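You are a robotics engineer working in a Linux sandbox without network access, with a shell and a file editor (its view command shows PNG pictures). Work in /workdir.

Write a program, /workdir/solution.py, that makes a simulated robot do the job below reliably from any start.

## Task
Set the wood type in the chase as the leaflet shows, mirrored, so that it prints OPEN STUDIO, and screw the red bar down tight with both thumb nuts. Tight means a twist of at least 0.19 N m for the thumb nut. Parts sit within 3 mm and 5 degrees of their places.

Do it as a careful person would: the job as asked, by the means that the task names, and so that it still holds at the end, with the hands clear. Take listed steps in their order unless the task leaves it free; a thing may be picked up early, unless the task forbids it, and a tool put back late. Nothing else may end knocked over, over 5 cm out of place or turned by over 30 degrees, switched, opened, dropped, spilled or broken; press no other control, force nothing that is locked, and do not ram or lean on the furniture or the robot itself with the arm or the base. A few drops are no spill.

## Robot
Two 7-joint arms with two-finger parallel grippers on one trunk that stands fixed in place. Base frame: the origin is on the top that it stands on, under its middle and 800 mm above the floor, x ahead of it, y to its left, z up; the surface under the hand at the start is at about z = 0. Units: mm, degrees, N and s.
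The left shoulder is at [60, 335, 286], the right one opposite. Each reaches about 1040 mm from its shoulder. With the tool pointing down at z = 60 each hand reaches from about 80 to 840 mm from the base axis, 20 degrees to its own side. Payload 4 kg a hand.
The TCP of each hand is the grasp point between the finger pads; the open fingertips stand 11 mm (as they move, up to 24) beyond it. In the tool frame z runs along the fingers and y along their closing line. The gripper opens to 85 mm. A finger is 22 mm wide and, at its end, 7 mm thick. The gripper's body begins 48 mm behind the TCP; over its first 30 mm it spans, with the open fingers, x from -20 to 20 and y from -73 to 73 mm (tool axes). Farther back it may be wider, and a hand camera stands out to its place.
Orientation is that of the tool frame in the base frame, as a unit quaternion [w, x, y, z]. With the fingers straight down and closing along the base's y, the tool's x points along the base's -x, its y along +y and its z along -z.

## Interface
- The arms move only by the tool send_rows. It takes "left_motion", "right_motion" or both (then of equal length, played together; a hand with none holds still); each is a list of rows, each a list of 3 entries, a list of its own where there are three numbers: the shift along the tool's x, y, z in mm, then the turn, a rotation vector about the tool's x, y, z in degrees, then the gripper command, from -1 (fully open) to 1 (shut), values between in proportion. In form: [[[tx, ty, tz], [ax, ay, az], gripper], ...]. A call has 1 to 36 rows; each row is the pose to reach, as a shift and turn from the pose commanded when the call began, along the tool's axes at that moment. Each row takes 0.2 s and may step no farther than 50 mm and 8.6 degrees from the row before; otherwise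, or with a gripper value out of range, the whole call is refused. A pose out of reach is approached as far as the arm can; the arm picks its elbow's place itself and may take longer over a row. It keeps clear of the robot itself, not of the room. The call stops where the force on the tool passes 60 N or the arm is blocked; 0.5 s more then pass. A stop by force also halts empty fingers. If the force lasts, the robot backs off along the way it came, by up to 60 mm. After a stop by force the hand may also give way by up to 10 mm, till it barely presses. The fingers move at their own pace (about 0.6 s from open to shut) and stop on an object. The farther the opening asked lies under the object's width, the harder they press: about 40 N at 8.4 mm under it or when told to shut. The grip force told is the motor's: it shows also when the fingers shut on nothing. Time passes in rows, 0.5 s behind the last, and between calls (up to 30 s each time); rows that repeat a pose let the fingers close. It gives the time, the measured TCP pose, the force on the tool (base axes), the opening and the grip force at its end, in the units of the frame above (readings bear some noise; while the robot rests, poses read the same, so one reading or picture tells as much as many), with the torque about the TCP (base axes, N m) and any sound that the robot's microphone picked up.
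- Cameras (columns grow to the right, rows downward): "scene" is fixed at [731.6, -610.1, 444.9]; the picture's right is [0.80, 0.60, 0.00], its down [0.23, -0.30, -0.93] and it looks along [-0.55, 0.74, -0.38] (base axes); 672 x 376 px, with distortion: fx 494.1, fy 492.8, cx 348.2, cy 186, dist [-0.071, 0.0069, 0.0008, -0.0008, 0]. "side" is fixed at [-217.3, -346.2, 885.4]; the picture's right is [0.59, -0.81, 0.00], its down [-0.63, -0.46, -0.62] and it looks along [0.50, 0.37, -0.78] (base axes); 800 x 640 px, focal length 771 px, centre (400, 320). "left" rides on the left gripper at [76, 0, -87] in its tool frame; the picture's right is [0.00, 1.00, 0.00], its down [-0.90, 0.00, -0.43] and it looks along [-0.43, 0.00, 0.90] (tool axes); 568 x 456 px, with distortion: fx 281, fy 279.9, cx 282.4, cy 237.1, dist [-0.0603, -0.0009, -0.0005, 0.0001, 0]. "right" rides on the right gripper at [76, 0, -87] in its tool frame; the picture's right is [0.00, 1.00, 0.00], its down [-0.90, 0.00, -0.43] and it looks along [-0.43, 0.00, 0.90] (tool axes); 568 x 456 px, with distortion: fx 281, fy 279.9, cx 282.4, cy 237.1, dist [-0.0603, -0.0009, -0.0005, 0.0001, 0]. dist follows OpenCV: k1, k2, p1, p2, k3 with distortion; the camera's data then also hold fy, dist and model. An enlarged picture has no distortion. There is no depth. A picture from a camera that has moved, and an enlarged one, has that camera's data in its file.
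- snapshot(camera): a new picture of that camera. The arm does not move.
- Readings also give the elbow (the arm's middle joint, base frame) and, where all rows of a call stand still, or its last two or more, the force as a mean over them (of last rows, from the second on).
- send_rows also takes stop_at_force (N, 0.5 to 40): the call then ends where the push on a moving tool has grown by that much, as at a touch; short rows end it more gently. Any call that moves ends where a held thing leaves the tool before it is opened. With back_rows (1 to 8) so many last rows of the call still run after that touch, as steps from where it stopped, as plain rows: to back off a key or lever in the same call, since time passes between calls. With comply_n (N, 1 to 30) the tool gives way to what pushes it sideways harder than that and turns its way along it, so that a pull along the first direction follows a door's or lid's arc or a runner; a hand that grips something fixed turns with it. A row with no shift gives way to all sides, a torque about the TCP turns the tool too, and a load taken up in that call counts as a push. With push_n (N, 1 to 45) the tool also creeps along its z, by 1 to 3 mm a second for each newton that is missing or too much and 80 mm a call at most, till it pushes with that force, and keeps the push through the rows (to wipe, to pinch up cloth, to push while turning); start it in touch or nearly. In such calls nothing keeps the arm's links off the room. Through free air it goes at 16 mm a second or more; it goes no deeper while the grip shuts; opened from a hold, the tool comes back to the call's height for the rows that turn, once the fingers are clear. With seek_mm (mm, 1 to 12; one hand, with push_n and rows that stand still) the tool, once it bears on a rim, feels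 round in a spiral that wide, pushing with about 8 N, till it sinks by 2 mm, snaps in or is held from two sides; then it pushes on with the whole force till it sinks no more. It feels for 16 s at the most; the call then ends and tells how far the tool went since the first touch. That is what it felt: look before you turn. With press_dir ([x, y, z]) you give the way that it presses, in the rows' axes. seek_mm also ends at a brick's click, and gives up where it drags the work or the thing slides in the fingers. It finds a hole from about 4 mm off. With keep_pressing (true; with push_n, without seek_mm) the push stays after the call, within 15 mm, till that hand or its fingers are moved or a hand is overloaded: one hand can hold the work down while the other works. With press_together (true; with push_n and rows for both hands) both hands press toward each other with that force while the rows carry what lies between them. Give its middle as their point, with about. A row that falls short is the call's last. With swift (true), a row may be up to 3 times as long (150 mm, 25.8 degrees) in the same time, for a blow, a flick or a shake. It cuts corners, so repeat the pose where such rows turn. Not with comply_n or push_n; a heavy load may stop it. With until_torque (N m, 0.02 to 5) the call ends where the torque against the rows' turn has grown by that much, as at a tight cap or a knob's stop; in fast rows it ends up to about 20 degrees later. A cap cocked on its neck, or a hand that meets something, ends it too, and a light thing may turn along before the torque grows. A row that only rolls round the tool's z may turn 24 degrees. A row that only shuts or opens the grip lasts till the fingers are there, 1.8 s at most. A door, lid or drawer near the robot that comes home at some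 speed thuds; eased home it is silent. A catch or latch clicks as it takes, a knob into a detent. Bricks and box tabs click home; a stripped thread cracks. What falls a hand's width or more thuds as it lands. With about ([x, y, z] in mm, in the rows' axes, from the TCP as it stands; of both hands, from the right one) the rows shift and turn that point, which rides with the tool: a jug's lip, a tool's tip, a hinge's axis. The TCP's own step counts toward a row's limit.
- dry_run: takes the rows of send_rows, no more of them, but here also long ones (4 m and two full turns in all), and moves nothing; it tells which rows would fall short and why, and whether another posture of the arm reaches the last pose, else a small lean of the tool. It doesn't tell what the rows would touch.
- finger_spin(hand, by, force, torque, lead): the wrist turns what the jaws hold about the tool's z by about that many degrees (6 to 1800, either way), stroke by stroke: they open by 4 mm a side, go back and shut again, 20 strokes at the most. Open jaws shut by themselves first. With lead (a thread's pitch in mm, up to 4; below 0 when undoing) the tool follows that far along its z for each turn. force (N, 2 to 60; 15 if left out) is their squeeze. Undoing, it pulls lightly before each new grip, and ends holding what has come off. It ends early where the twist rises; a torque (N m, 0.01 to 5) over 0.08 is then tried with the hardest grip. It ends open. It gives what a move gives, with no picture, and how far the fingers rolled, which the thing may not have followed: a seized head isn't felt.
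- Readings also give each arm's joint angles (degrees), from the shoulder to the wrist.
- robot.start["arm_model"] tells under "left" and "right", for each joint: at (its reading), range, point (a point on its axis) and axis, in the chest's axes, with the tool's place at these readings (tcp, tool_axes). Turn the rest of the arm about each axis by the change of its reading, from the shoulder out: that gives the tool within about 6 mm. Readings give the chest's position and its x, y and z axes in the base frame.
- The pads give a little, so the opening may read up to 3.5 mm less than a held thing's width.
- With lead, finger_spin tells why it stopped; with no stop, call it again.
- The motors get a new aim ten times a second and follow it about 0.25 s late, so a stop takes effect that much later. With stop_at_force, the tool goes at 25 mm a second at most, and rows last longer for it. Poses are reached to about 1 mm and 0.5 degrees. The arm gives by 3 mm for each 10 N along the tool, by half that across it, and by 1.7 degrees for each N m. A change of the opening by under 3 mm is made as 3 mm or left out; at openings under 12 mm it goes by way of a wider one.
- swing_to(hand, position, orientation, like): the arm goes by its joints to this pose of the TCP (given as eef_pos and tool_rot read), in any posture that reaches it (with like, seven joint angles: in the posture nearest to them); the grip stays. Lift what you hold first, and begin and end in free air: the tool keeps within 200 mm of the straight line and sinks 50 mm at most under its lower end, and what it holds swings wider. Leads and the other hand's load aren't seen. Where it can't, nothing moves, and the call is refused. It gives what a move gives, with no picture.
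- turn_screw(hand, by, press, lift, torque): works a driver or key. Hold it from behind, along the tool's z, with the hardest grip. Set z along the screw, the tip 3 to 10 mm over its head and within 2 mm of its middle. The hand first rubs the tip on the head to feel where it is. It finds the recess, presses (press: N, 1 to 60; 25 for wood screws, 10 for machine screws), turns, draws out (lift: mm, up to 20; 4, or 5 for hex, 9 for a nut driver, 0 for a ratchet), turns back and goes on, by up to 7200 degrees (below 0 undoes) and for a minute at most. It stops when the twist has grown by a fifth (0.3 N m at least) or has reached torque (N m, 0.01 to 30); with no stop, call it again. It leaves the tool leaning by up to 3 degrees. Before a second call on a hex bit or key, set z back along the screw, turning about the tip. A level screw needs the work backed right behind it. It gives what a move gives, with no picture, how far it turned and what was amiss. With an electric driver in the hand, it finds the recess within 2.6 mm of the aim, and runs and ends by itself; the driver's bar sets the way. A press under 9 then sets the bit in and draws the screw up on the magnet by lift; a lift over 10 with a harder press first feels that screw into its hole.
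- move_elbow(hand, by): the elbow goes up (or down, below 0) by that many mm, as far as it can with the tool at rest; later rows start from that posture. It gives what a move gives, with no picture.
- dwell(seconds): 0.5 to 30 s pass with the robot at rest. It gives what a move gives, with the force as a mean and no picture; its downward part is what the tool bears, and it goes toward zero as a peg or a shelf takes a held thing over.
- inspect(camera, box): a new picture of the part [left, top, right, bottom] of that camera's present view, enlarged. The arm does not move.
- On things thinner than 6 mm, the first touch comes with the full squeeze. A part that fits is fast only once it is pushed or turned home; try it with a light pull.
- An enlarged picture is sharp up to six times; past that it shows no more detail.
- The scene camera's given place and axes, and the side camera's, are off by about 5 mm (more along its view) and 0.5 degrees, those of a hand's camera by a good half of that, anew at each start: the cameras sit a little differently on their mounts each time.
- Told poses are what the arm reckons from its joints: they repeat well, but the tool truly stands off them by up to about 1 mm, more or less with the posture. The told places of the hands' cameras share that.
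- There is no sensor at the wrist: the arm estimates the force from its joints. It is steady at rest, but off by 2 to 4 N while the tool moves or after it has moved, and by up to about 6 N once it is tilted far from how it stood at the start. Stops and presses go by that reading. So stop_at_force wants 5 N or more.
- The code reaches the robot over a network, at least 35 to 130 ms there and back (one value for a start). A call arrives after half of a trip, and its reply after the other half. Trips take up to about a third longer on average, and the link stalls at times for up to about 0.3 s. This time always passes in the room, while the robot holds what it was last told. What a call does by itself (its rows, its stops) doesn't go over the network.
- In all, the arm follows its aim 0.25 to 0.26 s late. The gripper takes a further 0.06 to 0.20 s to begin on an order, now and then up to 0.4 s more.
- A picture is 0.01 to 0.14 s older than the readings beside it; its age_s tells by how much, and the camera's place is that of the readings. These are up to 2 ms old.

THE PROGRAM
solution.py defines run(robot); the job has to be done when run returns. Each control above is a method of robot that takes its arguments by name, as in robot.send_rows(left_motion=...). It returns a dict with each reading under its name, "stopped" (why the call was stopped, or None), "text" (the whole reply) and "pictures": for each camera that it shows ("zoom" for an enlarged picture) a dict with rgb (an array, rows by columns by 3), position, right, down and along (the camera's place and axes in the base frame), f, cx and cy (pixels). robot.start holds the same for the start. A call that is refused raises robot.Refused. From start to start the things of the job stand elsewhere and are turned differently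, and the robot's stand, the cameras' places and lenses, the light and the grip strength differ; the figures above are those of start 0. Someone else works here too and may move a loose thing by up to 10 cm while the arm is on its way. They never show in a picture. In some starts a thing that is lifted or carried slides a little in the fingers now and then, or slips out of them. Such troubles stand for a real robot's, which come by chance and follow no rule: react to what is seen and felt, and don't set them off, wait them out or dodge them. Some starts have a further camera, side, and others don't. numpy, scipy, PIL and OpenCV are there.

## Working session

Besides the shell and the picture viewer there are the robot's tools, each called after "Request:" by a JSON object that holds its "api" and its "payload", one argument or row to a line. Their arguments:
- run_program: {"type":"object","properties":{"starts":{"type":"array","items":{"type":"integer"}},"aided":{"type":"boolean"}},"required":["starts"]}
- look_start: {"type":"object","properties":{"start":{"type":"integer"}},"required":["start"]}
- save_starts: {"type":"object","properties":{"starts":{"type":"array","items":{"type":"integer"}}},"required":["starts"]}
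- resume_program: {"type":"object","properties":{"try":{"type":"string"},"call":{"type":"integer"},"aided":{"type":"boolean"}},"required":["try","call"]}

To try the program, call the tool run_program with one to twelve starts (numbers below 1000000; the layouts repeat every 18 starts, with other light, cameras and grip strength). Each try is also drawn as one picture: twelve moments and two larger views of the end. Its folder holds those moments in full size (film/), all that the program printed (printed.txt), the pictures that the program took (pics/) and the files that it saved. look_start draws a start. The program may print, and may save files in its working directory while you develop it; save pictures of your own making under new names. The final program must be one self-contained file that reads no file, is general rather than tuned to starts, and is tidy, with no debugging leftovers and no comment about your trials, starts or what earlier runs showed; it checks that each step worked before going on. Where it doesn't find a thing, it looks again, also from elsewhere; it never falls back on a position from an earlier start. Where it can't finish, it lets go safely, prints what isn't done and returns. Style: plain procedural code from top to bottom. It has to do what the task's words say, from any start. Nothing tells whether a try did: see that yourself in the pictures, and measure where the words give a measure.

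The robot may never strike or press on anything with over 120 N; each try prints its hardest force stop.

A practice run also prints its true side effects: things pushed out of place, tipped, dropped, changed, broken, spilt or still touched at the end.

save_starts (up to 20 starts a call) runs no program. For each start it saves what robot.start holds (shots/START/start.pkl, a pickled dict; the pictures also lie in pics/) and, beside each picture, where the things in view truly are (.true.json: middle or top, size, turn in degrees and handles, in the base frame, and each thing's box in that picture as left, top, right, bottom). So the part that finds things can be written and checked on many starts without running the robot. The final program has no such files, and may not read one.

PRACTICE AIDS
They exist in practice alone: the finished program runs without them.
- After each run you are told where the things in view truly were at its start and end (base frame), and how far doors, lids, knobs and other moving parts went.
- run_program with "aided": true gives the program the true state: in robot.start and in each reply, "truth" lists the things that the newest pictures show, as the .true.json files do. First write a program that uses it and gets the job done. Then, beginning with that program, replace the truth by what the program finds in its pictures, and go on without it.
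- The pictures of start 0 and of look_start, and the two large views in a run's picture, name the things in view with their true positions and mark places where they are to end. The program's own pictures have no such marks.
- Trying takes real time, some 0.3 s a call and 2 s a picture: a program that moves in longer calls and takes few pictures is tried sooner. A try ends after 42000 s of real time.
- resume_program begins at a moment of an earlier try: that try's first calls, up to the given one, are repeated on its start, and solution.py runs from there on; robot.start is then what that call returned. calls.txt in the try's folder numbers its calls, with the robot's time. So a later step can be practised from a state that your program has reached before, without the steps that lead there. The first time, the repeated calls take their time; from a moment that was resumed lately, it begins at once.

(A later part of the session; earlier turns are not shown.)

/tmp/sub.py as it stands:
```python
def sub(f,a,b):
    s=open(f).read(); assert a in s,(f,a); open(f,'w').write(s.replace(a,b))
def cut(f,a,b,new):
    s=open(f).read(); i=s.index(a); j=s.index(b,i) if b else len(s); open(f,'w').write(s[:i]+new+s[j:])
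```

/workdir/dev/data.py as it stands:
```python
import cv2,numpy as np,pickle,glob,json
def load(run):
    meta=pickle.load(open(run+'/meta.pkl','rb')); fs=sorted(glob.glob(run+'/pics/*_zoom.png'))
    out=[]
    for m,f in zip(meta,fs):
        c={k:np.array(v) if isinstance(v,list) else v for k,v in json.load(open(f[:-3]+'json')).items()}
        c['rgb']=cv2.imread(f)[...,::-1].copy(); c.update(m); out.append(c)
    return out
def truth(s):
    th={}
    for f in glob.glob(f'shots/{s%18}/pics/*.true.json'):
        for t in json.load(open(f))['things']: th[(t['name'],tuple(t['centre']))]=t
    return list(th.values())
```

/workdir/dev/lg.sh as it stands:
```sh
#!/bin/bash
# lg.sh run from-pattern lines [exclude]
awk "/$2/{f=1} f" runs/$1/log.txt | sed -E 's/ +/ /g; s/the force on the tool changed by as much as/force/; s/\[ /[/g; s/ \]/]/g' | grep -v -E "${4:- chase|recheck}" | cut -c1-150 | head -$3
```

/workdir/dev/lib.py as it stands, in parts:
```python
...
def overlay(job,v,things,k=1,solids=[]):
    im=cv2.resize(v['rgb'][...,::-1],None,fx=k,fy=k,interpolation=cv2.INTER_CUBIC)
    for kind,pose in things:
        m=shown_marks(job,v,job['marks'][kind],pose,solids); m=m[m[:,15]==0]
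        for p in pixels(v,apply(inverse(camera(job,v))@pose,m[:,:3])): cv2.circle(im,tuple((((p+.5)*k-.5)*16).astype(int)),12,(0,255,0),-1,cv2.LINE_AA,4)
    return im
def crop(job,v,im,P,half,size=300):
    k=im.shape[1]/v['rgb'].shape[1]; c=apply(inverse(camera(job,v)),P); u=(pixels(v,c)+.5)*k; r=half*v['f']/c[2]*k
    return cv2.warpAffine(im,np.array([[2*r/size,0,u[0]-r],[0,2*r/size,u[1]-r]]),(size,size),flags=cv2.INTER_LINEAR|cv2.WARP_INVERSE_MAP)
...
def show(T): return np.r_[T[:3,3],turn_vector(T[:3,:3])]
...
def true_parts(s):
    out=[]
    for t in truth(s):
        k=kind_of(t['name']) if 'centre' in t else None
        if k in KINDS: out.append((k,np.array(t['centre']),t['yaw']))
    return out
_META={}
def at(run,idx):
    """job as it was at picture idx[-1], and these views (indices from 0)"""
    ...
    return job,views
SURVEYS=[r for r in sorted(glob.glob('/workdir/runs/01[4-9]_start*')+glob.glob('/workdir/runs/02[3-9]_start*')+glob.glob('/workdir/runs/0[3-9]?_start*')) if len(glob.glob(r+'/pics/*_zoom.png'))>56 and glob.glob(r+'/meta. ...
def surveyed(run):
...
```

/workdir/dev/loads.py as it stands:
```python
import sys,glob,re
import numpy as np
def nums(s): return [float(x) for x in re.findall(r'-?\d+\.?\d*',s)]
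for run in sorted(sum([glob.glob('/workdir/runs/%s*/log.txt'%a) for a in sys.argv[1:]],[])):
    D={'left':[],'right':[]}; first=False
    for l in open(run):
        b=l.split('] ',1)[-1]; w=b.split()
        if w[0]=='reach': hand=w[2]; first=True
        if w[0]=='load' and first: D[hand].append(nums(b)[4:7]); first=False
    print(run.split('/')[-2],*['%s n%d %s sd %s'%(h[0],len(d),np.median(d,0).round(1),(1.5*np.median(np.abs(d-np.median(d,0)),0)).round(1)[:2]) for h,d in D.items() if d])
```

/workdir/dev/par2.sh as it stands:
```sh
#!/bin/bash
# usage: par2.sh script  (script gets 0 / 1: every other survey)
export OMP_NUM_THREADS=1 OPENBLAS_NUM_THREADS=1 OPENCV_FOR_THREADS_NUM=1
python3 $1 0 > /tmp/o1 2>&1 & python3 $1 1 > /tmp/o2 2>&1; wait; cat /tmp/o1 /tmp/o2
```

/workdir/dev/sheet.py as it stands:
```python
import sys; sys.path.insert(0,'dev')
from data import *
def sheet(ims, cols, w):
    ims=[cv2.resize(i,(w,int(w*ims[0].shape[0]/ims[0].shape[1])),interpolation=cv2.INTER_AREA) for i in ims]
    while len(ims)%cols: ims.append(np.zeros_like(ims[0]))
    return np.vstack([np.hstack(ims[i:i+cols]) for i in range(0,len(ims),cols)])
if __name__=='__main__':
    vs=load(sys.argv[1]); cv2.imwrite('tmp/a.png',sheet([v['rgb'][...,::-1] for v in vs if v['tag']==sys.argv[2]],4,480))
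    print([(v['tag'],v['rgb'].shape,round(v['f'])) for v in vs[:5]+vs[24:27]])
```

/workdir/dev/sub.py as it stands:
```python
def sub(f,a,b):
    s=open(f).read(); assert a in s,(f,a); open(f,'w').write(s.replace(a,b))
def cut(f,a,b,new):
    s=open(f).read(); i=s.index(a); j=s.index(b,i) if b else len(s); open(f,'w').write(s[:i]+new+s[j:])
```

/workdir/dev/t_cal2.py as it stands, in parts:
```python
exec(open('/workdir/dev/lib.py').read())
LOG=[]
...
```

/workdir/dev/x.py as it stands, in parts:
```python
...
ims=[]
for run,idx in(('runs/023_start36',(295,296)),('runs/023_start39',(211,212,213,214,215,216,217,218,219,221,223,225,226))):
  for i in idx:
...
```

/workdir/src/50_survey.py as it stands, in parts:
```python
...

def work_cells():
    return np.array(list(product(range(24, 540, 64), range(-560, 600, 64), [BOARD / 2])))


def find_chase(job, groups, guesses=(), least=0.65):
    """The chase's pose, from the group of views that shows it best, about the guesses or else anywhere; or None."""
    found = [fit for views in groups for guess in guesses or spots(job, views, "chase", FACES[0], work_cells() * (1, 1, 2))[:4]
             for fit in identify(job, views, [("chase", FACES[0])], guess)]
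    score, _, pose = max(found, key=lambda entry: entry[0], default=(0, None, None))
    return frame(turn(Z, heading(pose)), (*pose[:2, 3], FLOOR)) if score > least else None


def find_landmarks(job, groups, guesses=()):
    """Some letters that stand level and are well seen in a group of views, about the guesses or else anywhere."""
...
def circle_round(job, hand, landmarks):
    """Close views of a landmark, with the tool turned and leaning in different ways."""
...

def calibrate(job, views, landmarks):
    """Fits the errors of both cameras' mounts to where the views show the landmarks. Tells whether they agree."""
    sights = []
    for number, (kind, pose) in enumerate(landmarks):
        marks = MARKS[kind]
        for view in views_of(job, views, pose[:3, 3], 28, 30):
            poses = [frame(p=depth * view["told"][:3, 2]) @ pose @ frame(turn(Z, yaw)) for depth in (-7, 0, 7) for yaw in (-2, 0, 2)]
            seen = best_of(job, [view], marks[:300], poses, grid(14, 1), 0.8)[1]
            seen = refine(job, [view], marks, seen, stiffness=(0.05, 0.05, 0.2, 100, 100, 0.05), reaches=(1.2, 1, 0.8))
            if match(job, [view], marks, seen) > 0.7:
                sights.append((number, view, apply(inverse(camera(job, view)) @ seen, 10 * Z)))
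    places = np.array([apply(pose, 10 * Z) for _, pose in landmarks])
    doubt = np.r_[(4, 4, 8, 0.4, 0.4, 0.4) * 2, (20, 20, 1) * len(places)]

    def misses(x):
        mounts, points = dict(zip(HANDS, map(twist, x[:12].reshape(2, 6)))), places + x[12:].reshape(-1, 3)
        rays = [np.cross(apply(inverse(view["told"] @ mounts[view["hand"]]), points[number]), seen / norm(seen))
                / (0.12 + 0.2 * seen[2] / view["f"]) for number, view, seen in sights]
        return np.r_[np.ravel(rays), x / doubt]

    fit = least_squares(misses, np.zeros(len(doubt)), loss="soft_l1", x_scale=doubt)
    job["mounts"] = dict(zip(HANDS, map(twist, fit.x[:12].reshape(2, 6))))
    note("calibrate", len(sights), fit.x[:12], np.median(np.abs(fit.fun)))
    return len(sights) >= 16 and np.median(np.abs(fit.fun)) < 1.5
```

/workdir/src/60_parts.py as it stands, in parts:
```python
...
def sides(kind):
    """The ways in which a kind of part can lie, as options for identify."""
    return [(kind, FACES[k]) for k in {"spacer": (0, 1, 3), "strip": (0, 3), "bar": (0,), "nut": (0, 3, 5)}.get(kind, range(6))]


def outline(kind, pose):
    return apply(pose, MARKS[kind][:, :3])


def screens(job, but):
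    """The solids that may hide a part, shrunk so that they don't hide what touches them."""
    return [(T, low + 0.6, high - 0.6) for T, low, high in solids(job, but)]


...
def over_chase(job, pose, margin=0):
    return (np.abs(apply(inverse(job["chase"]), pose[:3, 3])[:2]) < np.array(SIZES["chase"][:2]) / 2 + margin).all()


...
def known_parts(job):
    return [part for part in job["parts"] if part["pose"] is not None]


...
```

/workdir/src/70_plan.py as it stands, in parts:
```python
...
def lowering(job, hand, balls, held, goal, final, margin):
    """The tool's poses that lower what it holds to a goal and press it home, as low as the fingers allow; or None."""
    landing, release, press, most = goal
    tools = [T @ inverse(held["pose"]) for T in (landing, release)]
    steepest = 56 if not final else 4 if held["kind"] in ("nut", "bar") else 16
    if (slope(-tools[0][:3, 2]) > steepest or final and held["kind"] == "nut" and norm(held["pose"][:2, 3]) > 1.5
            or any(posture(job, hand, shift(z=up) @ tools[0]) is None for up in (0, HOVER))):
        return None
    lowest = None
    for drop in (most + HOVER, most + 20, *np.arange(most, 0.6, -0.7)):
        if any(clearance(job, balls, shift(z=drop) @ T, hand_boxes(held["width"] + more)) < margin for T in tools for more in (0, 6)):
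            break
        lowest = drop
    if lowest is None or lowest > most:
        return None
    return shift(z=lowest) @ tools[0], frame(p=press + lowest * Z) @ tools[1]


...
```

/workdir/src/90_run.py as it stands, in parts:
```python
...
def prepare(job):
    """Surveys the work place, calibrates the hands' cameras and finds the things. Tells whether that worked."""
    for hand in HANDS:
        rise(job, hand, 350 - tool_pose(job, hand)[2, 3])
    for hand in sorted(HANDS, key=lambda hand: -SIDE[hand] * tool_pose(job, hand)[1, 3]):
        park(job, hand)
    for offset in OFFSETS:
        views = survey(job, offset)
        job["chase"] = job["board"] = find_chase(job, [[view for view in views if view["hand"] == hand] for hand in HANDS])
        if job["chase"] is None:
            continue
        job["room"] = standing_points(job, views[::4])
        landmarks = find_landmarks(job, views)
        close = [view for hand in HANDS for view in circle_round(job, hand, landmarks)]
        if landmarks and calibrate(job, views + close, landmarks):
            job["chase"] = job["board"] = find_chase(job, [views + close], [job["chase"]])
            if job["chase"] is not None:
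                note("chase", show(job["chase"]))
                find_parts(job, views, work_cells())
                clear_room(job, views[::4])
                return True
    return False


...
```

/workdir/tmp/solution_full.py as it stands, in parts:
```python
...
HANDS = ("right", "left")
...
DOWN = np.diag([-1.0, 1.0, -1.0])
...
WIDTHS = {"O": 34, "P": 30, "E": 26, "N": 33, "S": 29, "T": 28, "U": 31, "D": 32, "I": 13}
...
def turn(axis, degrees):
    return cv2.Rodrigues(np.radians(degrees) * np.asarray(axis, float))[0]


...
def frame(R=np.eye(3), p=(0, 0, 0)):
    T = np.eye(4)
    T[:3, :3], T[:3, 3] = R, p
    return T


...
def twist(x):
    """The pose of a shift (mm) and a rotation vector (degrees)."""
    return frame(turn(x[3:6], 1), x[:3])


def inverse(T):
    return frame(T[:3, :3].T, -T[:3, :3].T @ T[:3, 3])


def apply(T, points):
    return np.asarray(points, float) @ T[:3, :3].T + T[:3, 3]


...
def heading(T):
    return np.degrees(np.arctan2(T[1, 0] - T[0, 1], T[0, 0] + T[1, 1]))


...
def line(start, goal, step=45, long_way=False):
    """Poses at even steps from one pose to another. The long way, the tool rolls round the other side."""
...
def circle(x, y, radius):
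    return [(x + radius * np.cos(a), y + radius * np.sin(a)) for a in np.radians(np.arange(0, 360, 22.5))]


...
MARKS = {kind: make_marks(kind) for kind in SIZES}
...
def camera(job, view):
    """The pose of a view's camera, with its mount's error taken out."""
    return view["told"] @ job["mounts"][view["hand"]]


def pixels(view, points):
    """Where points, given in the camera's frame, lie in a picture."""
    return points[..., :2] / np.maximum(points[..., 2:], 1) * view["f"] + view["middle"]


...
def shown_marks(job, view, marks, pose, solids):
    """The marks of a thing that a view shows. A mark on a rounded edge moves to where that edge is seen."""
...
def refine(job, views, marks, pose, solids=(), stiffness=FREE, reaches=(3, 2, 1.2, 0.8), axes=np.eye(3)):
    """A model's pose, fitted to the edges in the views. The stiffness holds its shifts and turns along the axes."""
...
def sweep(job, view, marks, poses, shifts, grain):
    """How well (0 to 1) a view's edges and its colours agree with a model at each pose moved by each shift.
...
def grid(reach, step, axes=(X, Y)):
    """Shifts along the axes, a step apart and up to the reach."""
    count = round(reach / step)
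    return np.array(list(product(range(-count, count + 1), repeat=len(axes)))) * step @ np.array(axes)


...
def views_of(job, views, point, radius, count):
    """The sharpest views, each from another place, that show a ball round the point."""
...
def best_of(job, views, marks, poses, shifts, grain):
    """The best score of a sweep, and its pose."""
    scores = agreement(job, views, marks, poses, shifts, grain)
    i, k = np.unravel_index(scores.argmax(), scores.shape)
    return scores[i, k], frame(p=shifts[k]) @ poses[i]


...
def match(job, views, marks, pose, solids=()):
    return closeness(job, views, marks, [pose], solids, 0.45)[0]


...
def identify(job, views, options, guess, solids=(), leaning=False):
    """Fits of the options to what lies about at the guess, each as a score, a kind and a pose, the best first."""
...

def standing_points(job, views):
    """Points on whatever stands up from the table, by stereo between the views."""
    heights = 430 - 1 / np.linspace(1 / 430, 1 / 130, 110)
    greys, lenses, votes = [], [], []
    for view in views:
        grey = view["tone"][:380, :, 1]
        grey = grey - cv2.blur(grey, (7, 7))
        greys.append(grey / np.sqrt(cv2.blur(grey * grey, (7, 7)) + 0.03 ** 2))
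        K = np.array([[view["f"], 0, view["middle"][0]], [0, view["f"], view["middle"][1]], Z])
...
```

```bash
cd /workdir && for r in runs/029* runs/030*; do echo -n "${r:5} $(ls $r/pics/*_zoom.png | wc -l) "; done; echo; du -sh runs; df -h /workdir | tail -1; cat > /tmp/v.py <<'E'
exec(open('/workdir/dev/lib.py').read())
src=open('src/50_survey.py').read(); src=src[src.index('def calibrate'):src.index('def standing_points')] if 'def standing_points' in src else src[src.index('def calibrate'):]
exec(src.replace('    return len(sights) >= 16','    print(" ".join("%s%d:%.1f"%(v["hand"][0],v["i"],norm(r)) for (n,v,s),r in zip(sights,fit.fun[:3*len(sights)].reshape(-1,3)) if v["tag"]=="close"), fit.x[:12])\n    return len(sights) >= 16'))
for run in ('runs/023_start44','runs/023_start39','runs/018_start50'):
    at(run,[0]); meta=_META[run][0]; k=next((i for i,m in enumerate(meta) if any(p['pose'] is not None for p in m['parts'])),None)
    job,views=at(run,list(range(k))); job['mounts']={h:np.eye(4) for h in HANDS}; survey_=[v for v in views if v['tag']!='close']
    for i,v in enumerate(views): v['i']=i
    print(run,[(v['i'],round(heading(v['tool']@frame(DOWN)))) for v in views if v['tag']=='close'])
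    L=find_landmarks(job,[[v for v in survey_ if v['hand']==h] for h in HANDS]); calibrate(job,views,L)
    L=find_landmarks(job,[views],[p for _,p in L]); calibrate(job,views,L)
E
python3 /tmp/v.py
```

```text
029_start43 199 029_start45 376 029_start46 235 029_start47 187 029_start48 205 029_start49 219 030_start51 331 030_start52 192 030_start53 217 030_start54 261 030_start58 631 030_start68 362 
3.7G	runs
/dev/vda        252G  5.5G   76G   7% /
runs/023_start44 [(48, 0), (49, -90), (50, 180), (51, 90), (52, 90), (53, 180), (54, -90), (55, 0), (56, 90), (57, 90), (58, 180), (59, -90)]
r51:18.7 l55:4.6 l59:1.3 l58:1.2 l57:1.4 r49:0.8 l56:0.7 l54:0.4 l53:0.6 l52:0.7 [ 0.94  0.46  5.18  0.1  -0.3   0.07 -1.35  1.17 -3.42  0.01  0.04 -0.08]
r48:2.3 r51:3.3 r50:7.0 l59:7.7 r49:1.9 l57:6.4 l56:5.7 l54:1.2 l53:1.2 l52:2.0 [ 1.17 -1.53  4.91 -0.01 -0.34  0.03 -1.5   1.04 -2.61 -0.1   0.08 -0.02]
runs/023_start39 [(48, 0), (49, -90), (50, -90), (51, 180), (52, 90), (53, 0), (54, 90), (55, 90), (56, -180), (57, -90)]
l56:0.6 r52:14.6 l53:0.2 l57:3.5 r49:2.1 l54:2.9 r50:0.7 l55:0.8 r50:0.4 [-1.55 -4.62 -3.57  0.12 -0.53  0.   -1.77 -0.46 -6.   -0.04  0.53  0.1 ]
r48:0.3 l57:16.1 r51:0.2 r52:2.8 r49:1.6 r50:0.5 l55:0.7 l54:2.9 r50:0.2 [-1.49 -3.62 -3.09  0.1  -0.54  0.01 -1.68 -1.6  -6.27 -0.03  0.49  0.17]
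runs/018_start50 [(48, 0), (49, -90), (50, -90), (51, 180), (52, 90), (53, 0), (54, 90), (55, 180), (56, -90)]
r51:2.0 r48:0.5 r52:0.9 r51:0.7 r48:0.6 r50:1.0 r49:0.4 l53:0.2 l56:1.4 l55:1.5 l54:4.7 [ 1.47  2.75  1.96 -0.11 -0.03 -0.04 -0.89  0.51  4.07  0.14  0.6  -0.21]
l53:1.5 r52:3.9 r51:1.2 r48:2.4 r50:1.1 r49:0.4 l55:6.0 l53:0.4 l56:3.7 l54:1.1 [ 1.36  2.97  2.98 -0.06  0.02  0.   -0.05 -1.69  3.48 -0.12  0.42 -0.21]
```

```bash
cd /workdir && cat > /tmp/v.py <<'E'
exec(open('/workdir/dev/lib.py').read())
ims=[]
for run,ids in (('runs/023_start44',(48,50,51,55)),('runs/023_start39',(48,51,52,57))):
    job,views=at(run,list(range(58))); job['mounts']={h:np.eye(4) for h in HANDS}; survey_=[v for v in views if v['tag']!='close']
    L=find_landmarks(job,[[v for v in survey_ if v['hand']==h] for h in HANDS])
    for i in ids:
        view=views[i]; kind,pose=min(L,key=lambda l:norm(l[1][:3,3]-apply(view['tool'],(0,0,110)))); marks=MARKS[kind]
        poses = [frame(p=depth * view["told"][:3, 2]) @ pose @ frame(turn(Z, yaw)) for depth in (-7, 0, 7) for yaw in (-2, 0, 2)]
        s0,seen0 = best_of(job, [view], marks[:300], poses, grid(14, 1), 0.8)
        seen = refine(job, [view], marks, seen0, stiffness=(0.05, 0.05, 0.2, 100, 100, 0.05), reaches=(1.2, 1, 0.8))
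        print(i,kind,round(s0,2),round(match(job,[view],marks,seen),2),show(inverse(pose)@seen0),show(inverse(pose)@seen), [(c,y) for k,c,y in true_parts(int(run[-2:])%18) if k==kind and norm(c-pose[:3,3])<15], round(heading(pose)))
        ims.append(crop(job,view,overlay(job,view,[(kind,seen)],2),seen[:3,3],35,280))
cv2.imwrite('tmp/v.png',np.vstack([np.hstack(ims[:4]),np.hstack(ims[4:])]))
E
python3 /tmp/v.py
```

```text
48 P 0.92 0.92 [0.51 0.86 0.   0.   0.   0.  ] [-0.33 -1.32  4.9  -0.    0.    0.1 ] [(array([ 318., -173.,   21.]), -59.0)] -59
50 P 0.88 0.91 [-1.53 -2.58  0.    0.    0.    0.  ] [-0.28 -0.42  4.22  0.   -0.    0.08] [(array([ 318., -173.,   21.]), -59.0)] -59
51 P 0.9 0.91 [-1.37 -0.35  0.    0.    0.    0.  ] [-0.01 -1.39  4.68 -0.    0.    0.16] [(array([ 318., -173.,   21.]), -59.0)] -59
55 P 0.91 0.92 [ 1.34  0.33 -6.34  0.    0.   -2.  ] [ 1.15 -0.55 -3.   -0.    0.   -0.24] [(array([ 318., -173.,   21.]), -59.0)] -59
48 P 0.92 0.92 [-9.   -0.96  0.    0.    0.    0.  ] [-8.96 -0.68 -0.45  0.    0.   -0.07] [(array([281., -46.,  21.]), -90.0)] -90
51 P 0.93 0.93 [ -2.09 -12.99  -6.32   0.     0.     0.  ] [ -2.33 -11.15  -3.13  -0.    -0.    -0.07] [(array([281., -46.,  21.]), -90.0)] -90
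52 P 0.93 0.94 [-13.04  -9.96  -6.33   0.     0.     2.  ] [-10.5   -8.99  -2.06  -0.    -0.     0.16] [(array([281., -46.,  21.]), -90.0)] -90
57 P 0.92 0.84 [-7.02 -4.97  0.    0.    0.    0.  ] [-5.52 -5.25 -3.4  -0.   -0.   -0.13] [(array([281., -46.,  21.]), -90.0)] -90
```

View /workdir/tmp/v.png

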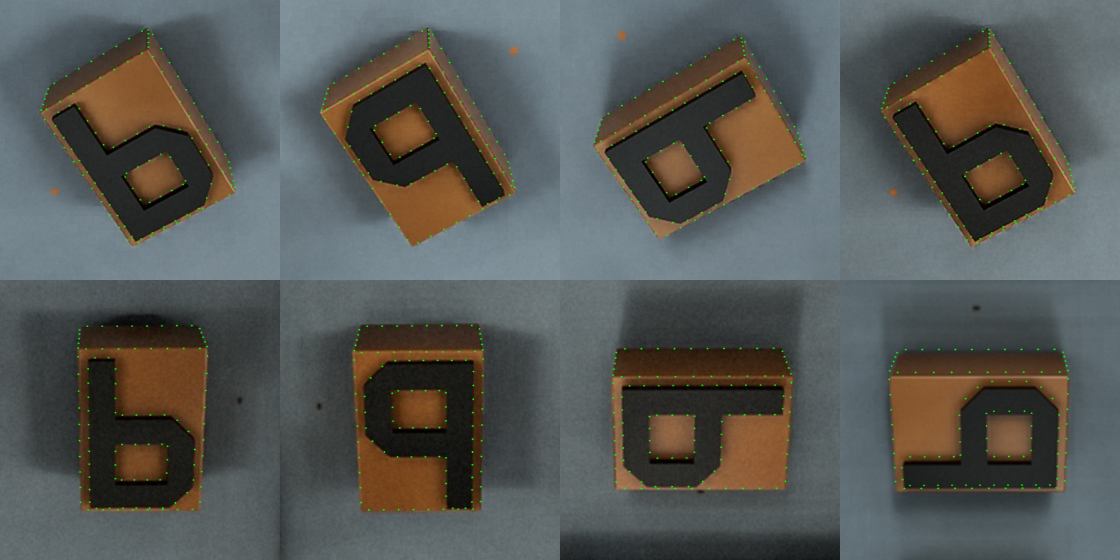

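```bash
cd /workdir && python3 - <<'E'
exec(open('dev/sub.py').read())
sub('src/50_survey.py','''    for number, (kind, pose) in enumerate(landmarks):
        marks = MARKS[kind]
        for view in views_of(job, views, pose[:3, 3], 28, 30):''','''    for (number, (kind, pose)), own in product(enumerate(landmarks), by_hand(views)):
        marks = MARKS[kind]
        for view in views_of(job, own, pose[:3, 3], 28, 30):''')
sub('src/50_survey.py','''def work_cells():''','''def by_hand(views):
    return [[view for view in views if view["hand"] == hand] for hand in HANDS]


def work_cells():''')
E
cat > /tmp/v.py <<'E'
exec(open('/workdir/dev/lib.py').read())
src=open('src/50_survey.py').read(); src=src[src.index('def calibrate'):]
exec(src.replace('    return len(sights) >= 16','    print(" ".join("%s%s%d:%.1f"%(landmarks[n][0],v["hand"][0],v["i"],norm(r)) for (n,v,s),r in zip(sights,fit.fun[:3*len(sights)].reshape(-1,3)) if v["tag"]=="close" or norm(r)>5), fit.x[:12].round(1),fit.nfev,fit.status)\n    return len(sights) >= 16'))
for run in ('runs/023_start44','runs/023_start39','runs/018_start50'):
    at(run,[0]); meta=_META[run][0]; k=next((i for i,m in enumerate(meta) if any(p['pose'] is not None for p in m['parts'])),None)
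    job,views=at(run,list(range(k))); job['mounts']={h:np.eye(4) for h in HANDS}; survey_=[v for v in views if v['tag']!='close']
    for i,v in enumerate(views): v['i']=i
    L=find_landmarks(job,by_hand(survey_)); calibrate(job,views,L)
    L=find_landmarks(job,[views],[p for _,p in L]); calibrate(job,views,L)
E
python3 /tmp/v.py
```

```text
Pr51:8.0 Pr48:6.3 Pr50:9.0 Pr49:5.3 Pl55:6.4 Pl59:0.8 Pl58:3.2 Pl57:4.8 Pl56:4.1 Ol54:0.4 Ol53:0.8 Ol52:0.7 [ 1.  -1.6  5.3 -0.1 -0.3  0.  -1.5  0.9 -2.7 -0.   0.1 -0.1] 15 2
Pr51:8.4 Pr48:6.6 Pr50:9.4 Pr49:5.4 Pl55:6.5 Pl59:0.7 Pl58:3.1 Pl57:4.6 Pl56:3.9 Ol54:0.4 Ol53:0.7 Ol52:0.6 [ 1.  -1.6  5.1 -0.1 -0.3  0.  -1.5  0.8 -2.7 -0.   0.1 -0.1] 18 4
Pr51:3.3 Pr52:6.4 Pr48:4.0 Pr49:4.1 Pr50:2.4 Pl56:3.2 Pl53:3.8 Pl57:7.2 Pl54:4.9 Pl55:3.4 Sr50:0.1 [-1.6 -3.5 -3.3  0.2 -0.5  0.  -1.7 -0.2 -6.2  0.1  0.5  0.1] 21 2
Pr48:4.0 Pr51:2.1 Pr52:5.6 Pr49:1.6 Pr50:2.8 Pl53:3.6 Pl57:6.8 Pl56:3.7 Pl55:3.2 Pl54:5.2 Sr50:0.6 [-1.8 -3.3 -3.6  0.2 -0.5  0.  -1.6 -0.  -5.8  0.1  0.5  0.1] 19 2
Nr51:2.0 Nr48:0.5 Pr52:0.9 Pr51:0.7 Pr48:0.6 Pr50:1.0 Pr49:0.4 El53:0.2 El56:1.4 El55:1.5 El54:4.7 [ 1.5  2.8  2.  -0.1 -0.  -0.  -0.9  0.5  4.1  0.1  0.6 -0.2] 21 2
Ol53:1.5 Pr52:3.9 Pr51:1.2 Pr48:2.4 Pr50:1.1 Pr49:0.4 El55:6.1 El53:0.4 El56:3.8 El54:1.2 [ 1.4  3.   3.  -0.1  0.   0.  -0.  -1.7  3.5 -0.1  0.4 -0.2] 17 2
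```

```bash
cd /workdir && python3 - <<'E'
exec(open('dev/sub.py').read())
cut('src/50_survey.py','def calibrate',None,'''def sights_of(job, views, landmarks):
    """Where the views show the landmarks: a landmark's number, the view, and the landmark's top in the camera's frame."""
    sights = []
    for number, (kind, pose) in enumerate(landmarks):
        marks = MARKS[kind]
        for view in views_of(job, views, pose[:3, 3], 28, 30):
            poses = [frame(p=depth * view["told"][:3, 2]) @ pose @ frame(turn(Z, yaw)) for depth in (-7, 0, 7) for yaw in (-2, 0, 2)]
            seen = best_of(job, [view], marks[:300], poses, grid(14, 1), 0.8)[1]
            seen = refine(job, [view], marks, seen, stiffness=(0.05, 0.05, 0.2, 100, 100, 0.05), reaches=(1.2, 1, 0.8))
            if match(job, [view], marks, seen) > 0.7:
                sights.append((number, view, apply(inverse(camera(job, view)) @ seen, 10 * Z)))
    return sights


def calibrate(job, hand, views, landmarks):
    """Fits the error of a camera's mount to where its views show the landmarks. Tells whether they agree."""
    sights = sights_of(job, [view for view in views if view["hand"] == hand], landmarks)
    places = np.array([apply(pose, 10 * Z) for _, pose in landmarks]).reshape(-1, 3)
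    doubt = np.r_[4, 4, 8, 0.4, 0.4, 0.4, (20, 20, 1) * len(places)]

    def misses(x):
        points = places + x[6:].reshape(-1, 3)
        rays = [np.cross(apply(inverse(view["told"] @ twist(x)), points[number]), seen / norm(seen))
                / (SIGMA[0] + SIGMA[1] * seen[2] / view["f"]) for number, view, seen in sights]
        return np.r_[np.ravel(rays), x / doubt]

    fit = least_squares(misses, np.zeros(len(doubt)), loss="soft_l1", x_scale=doubt)
    job["mounts"][hand] = twist(fit.x)
    note("calibrate", hand, len(sights), fit.x[:6], np.median(np.abs(fit.fun)))
    return len(sights) >= 8 and np.median(np.abs(fit.fun)) < 1.5
''')
E
cat > dev/t_cal2.py <<'E'
exec(open('/workdir/dev/lib.py').read())
import re
def note(*a): pass
def nums(s): return [float(x) for x in re.findall(r'-?\d+\.?\d*',s)]
SIGMA=(0.12,0.2); OUT=[]
for run in [r for r in SURVEYS if r[14:17]>='023'][int(sys.argv[1])::2]:
    D={'left':[],'right':[]}; first=False
    for l in open(run+'/log.txt'):
        b=l.split('] ',1)[-1]; w=b.split()
        if w[0]=='reach': hand=w[2]; first=True
        if w[0]=='load' and first: D[hand].append(nums(b)[-5]); first=False
    at(run,[0]); meta=_META[run][0]; k=next((i for i,m in enumerate(meta) if any(p['pose'] is not None for p in m['parts'])),None)
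    used=meta[k]['mounts']; job,views=at(run,list(range(k))); del _META[run]
    job['mounts']={h:np.eye(4) for h in HANDS}; SIGMA=(0.12,0.2)
    L=find_landmarks(job,by_hand([v for v in views if v['tag']!='close']))
    for h in HANDS: calibrate(job,h,views,L)
    L=find_landmarks(job,[views],[p for _,p in L]); so=sights_of
    for h in HANDS:
        S=so(job,[v for v in views if v['hand']==h],L); sights_of=lambda *a:S; row=[np.median(D[h])]; xs=[]
        v=next(v for v in views if v['hand']==h); lens=inverse(v['tool'])@v['told']; P=apply(inverse(lens@used[h]),(0,0,22))
        for SIGMA in ((0.12,0.2),(0.3,0.2),(0.5,0.2),(0.3,0.6),(0.3,1.2),(0.2,2)):
            calibrate(job,h,views,L); d=apply(lens@job['mounts'][h],P); row.append(row[0]+d[1]); xs.append(d[0])
        OUT.append(row+xs+[len(S)])
    sights_of=so
pickle.dump(OUT,open('/tmp/cal%s.pkl'%sys.argv[1],'wb'))
E
time dev/par2.sh dev/t_cal2.py; python3 -c "
import pickle,numpy as np
np.set_printoptions(precision=2,suppress=True,linewidth=200)
A=np.array(pickle.load(open('/tmp/cal0.pkl','rb'))+pickle.load(open('/tmp/cal1.pkl','rb')))
print(len(A),'y rms',np.sqrt((A[:,:7]**2).mean(0)),'max',abs(A[:,:7]).max(0)); print('x change rms',np.sqrt((A[:,7:13]**2).mean(0)),abs(A[:,7:13]).max(0)); print(np.sort(A[:,-1]))"
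```

```text
Traceback (most recent call last):
  File "/workdir/dev/t_cal2.py", line 13, in <module>
    used=meta[k]['mounts']; job,views=at(run,list(range(k))); del _META[run]
                                      ~~^^^^^^^^^^^^^^^^^^^^
  File "<string>", line 58, in at
IndexError: list index out of range
real	1m25.338s
user	1m55.854s
sys	0m0.644s
Traceback (most recent call last):
  File "<string>", line 4, in <module>
    A=np.array(pickle.load(open('/tmp/cal0.pkl','rb'))+pickle.load(open('/tmp/cal1.pkl','rb')))
                           ~~~~^^^^^^^^^^^^^^^^^^^^^^
FileNotFoundError: [Errno 2] No such file or directory: '/tmp/cal0.pkl'
```

```bash
cd /workdir && sed -i "s/if len(glob.glob(r+'\/pics\/\*_zoom.png'))>56 and/if '025_' not in r and len(glob.glob(r+'\/pics\/*_zoom.png'))>56 and/" dev/lib.py && dev/par2.sh dev/t_cal2.py; python3 -c "
import pickle,numpy as np
np.set_printoptions(precision=2,suppress=True,linewidth=200)
A=np.array(pickle.load(open('/tmp/cal0.pkl','rb'))+pickle.load(open('/tmp/cal1.pkl','rb')))
print(len(A),'y rms',np.sqrt((A[:,:7]**2).mean(0)),'max',abs(A[:,:7]).max(0)); print('x change rms',np.sqrt((A[:,7:13]**2).mean(0)),abs(A[:,7:13]).max(0)); print(np.sort(A[:,-1]))"
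```

```text
36 y rms [0.73 0.51 0.51 0.51 0.51 0.5  0.5 ] max [3.38 1.01 1.04 1.07 1.08 1.14 1.2 ]
x change rms [0.62 0.6  0.6  0.61 0.63 0.66] [1.87 1.86 1.86 1.9  1.96 2.04]
[12. 13. 14. 14. 14. 15. 15. 15. 15. 15. 16. 16. 17. 17. 17. 17. 18. 18. 19. 19. 19. 19. 20. 20. 21. 21. 22. 22. 22. 23. 23. 23. 25. 25. 26. 31.]
```

```bash
cd /workdir && python3 - <<'E'
exec(open('dev/sub.py').read())
sub('src/50_survey.py','(SIGMA[0] + SIGMA[1] * seen[2] / view["f"])','(0.3 + 0.2 * seen[2] / view["f"])')
sub('src/50_survey.py','''    return len(sights) >= 8 and np.median(np.abs(fit.fun)) < 1.5''','''    return len(sights) >= 8 and sum(seen[2] < 300 for *_, seen in sights) >= 3 and np.median(np.abs(fit.fun)) < 1''')
cut('src/90_run.py','        job["chase"] = job["board"] = find_chase(job, [[view','                note("chase"','''        job["chase"] = job["board"] = find_chase(job, by_hand(views))
        if job["chase"] is None:
            continue
        job["room"] = standing_points(job, views[::4])
        landmarks = find_landmarks(job, by_hand(views))
        close = [view for hand in HANDS for view in circle_round(job, hand, landmarks)]
        for hand in HANDS:
            calibrate(job, hand, views + close, landmarks)
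        landmarks = find_landmarks(job, [views + close], [pose for _, pose in landmarks])
        if all(calibrate(job, hand, views + close, landmarks) for hand in HANDS):
            job["chase"] = job["board"] = find_chase(job, [views + close], [job["chase"]])
            if job["chase"] is not None:
''')
sub('src/90_run.py','''"""Surveys the work place, calibrates the hands' cameras and finds the things. Tells whether that worked."""''','''"""Surveys the work place, calibrates the hands' cameras and finds the things. Tells whether that worked.

    The landmarks are read twice, as a camera that isn't calibrated yet may take one letter for another.
    """''')
sub('src/70_plan.py','norm(held["pose"][:2, 3]) > 1.5','abs(held["pose"][0, 3]) > 1.8')
E
dev/lg.sh 030_start58 "T step 1" 12 XXX | cut -c1-110; dev/lg.sh 030_start58 "found T 0.73" 24 " chase|recheck|landing|gripped" | cut -c1-110; cat > /tmp/v.py <<'E'
exec(open('/workdir/dev/lib.py').read())
run='runs/030_start58'; ims=[]
for ids in ((155,156),(159,160)):
    job,views=at(run,list(ids)); job['mounts']['right']=twist([2,-0.3,-3,0.1,-0.7,-0.2]); T=[p for p in job['parts'] if p['kind']=='T'][0]
    F=identify(job,views,sides('T'),T['pose'],screens(job,T),True); print([(round(f[0],2),show(f[2]).round()) for f in F[:3]], views[0]['hand'])
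    for v in views:
        m=shown_marks(job,v,MARKS['T'],F[0][2],[]); print(sweep(job,v,m,F[0][2][None],np.zeros((1,3)),0.45).ravel())
        ims.append(crop(job,v,overlay(job,v,[('T',F[0][2])],2),F[0][2][:3,3],40,300))
cv2.imwrite('tmp/v.png',np.hstack(ims))
E
python3 /tmp/v.py
```

```text
[777 #155] T step 1 [489.37 213.03 14.]
[786 #157] recheck T 2 [0.75 0.71] [0.67 -0.71 0.16 -0.02 -0.1 -0.09]
[786 #157] recognise T as T 0.79 0.7 [0.76 -0.8 -1.19 0.28 7.02 -0.19] 97
[786 #157] plan T staged 1.2 3
[798 #158] reach T left 0.61 [-0.19 0.19] 50.0
[811 #158] gripped 42.0 42.5 [0.7, 0.2, -0.6]
[816 #159] load [0.35 0.3 0.26 0.36] [-0.04 -0.06 -0.15 0. 4.01 -0.04]
[827 #159] landing T [-0.6 -0.24 -0.2] [-0.8, 0.6, -0.5]
[829 #159] T step 2 [349.5 99.72 23.1]
[834 #161] recheck T 2 [0.61 0.58] [0.24 -0.38 0.48 -0.21 2.91 0.08]
[834 #161] recognise T as T 0.63 0.43 [0.44 -0.26 1.03 -0.04 0.27 0.13] 90
[834 #161] T step 3 None
[1183 #381] found T 0.73 [350.73 99.6 23.] 90
[1246 #409] refound [-2.85 0.27 0. 0. 0. 0.21]
[1246 #409] T step 18 [350.97 99.09 23.]
[1260 #411] recognise T as T 0.78 0.78 [0. 0. 0. 0. 0. 0.] 90
[1260 #411] plan T staged 3.5 2
[1279 #412] reach T left 0.91 [1.76 0.16] 58.0
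[1301 #413] load [0.55 0.52 0.4 0.39] [-0.52 0.09 0.3 0. 0.07 -0.51]
[1314 #413] T step 19 [430.39 19.55 20.6]
[1323 #415] recognise T as T 0.83 0.83 [0. 0. 0. 0. 0. 0.] 0
[1323 #415] plan T final 0.0 4
[1326 #416] reach T left 0.9 [0.01 0.] 58.0
[1344 #417] load [0.53 0.5 0.3 0.42] [0.84 -0.61 -0.25 0. 0.1 0.02]
[1359 #417] T step 20 [296.19 -90.95 23.64]
[1363 #419] misfit [-0.4 0.87 -0.] 0.18
[1363 #419] O step 1 [213.95 238.84 20.5]
[1376 #421] recognise O as O 0.88 0.83 [-0.31 0.09 1.29 0. 0. 0.39] 0
[1376 #421] plan O final 0.0 3
[1379 #422] reach O right 0.9 [0.31 -0.23] 50.0
[1396 #423] load [0.33 0.39 0.37 0.25] [-0.38 1.98 -0.2 -0. -0.12 -0.43]
[1410 #423] O step 2 [299.5 20.1 23.71]
[1415 #425] misfit [-0.59 0.14 0.] 0.29
[1415 #425] I step 1 [320.33 178.97 20.5]
[1426 #427] recognise I as I 0.91 0.91 [0. 0. 0. 0. 0. 0.] 0
[1426 #427] plan I final 1.4 6
[(np.float32(0.79), array([488., 212.,  13.,   4.,  97.,  -4.])), (np.float32(0.77), array([489., 212.,  13., 125.,  -5., 125.])), (np.float32(0.72), array([487., 213.,  13.,  -4., -90.,  -4.]))] left
[0.65 0.97]
[0.73 0.37]
[(np.float32(0.63), array([351.,  99.,  23.,  -0.,  90.,   0.])), (np.float32(0.63), array([ 351.,   99.,   23., -127.,   -0., -127.])), (np.float32(0.62), array([ 351.,  100.,   23., -127.,    1., -127.]))] left
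[0.76 0.43]
[0.77 0.33]
```

View /workdir/tmp/v.png

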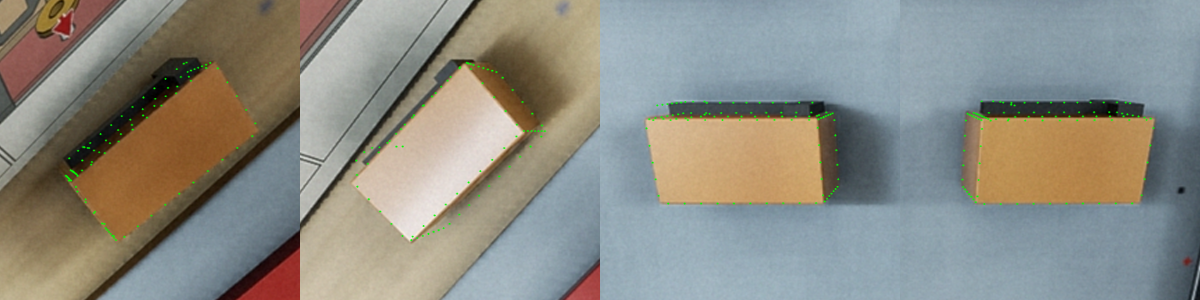

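```bash
cd /workdir && cat > dev/t_col.py <<'E'
exec(open('/workdir/dev/lib.py').read())
import re
rows=[]
for run in sorted(glob.glob('/workdir/runs/0[23][0-9]*/log.txt')):
    run=run[:-8]
    if not glob.glob(run+'/meta.pkl'): continue
    for m in re.finditer(r'#(\d+)\] +recognise (\w+) as (\w+) ([\d.]+) .* (\d+)\n',open(run+'/log.txt').read()):
        i,k,k2,sc,sl=int(m[1]),m[2],m[3],float(m[4]),int(m[5])
        if k!=k2 or sc<0.6 or not(k in WIDTHS and 80<sl<100 or k in('spacer','strip')): continue
        job,views=at(run,[i-2,i-1]); aim=np.mean([apply(v['tool'],(55,0,95)) for v in views],0)
        c=[p for p in known_parts(job) if p['kind']==k]
        if not c: continue
        p=min(c,key=lambda p:norm(p['pose'][:3,3]-aim))
        if over_chase(job,p['pose'],20): continue
        top=np.r_[p['pose'][:2,3],outline(k,p['pose'])[:,2].max()]
        for v in views:
            u=pixels(v,apply(inverse(camera(job,v)),top)).astype(int); t=v['tone'][u[1]-4:u[1]+5,u[0]-4:u[0]+5].mean((0,1))
            rows.append((k in WIDTHS,t[0]-t[1],t[1]-t[2],t[0],int(run.split('start')[1])))
    _META.clear()
R=np.array(rows); im=np.full((500,700,3),255,np.uint8)
P=lambda u,v:(int(50+v*1000),int(450-u*1000))
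for c in (-0.01,0.035): cv2.line(im,P(c,0),P(c+0.62*0.6,0.6),(180,180,180))
for w,u,v,r,s in R: cv2.circle(im,P(u,v),3,(0,0,220) if w else (200,120,0),-1)
cv2.imwrite('tmp/v.png',im); W=R[R[:,0]==1]; print(W[np.argsort(W[:,1]-0.62*W[:,2])[:8]])
E
python3 dev/t_col.py
```

```text
[[ 1.    0.24  0.41  5.4  58.  ]
 [ 1.    0.17  0.26  5.49 58.  ]
 [ 1.    0.17  0.23  5.39 54.  ]
 [ 1.    0.17  0.23  5.44 54.  ]
 [ 1.    0.17  0.23  5.4  54.  ]
 [ 1.    0.17  0.23  5.38 54.  ]
 [ 1.    0.28  0.41  5.39 54.  ]
 [ 1.    0.16  0.23  5.38 54.  ]]
```

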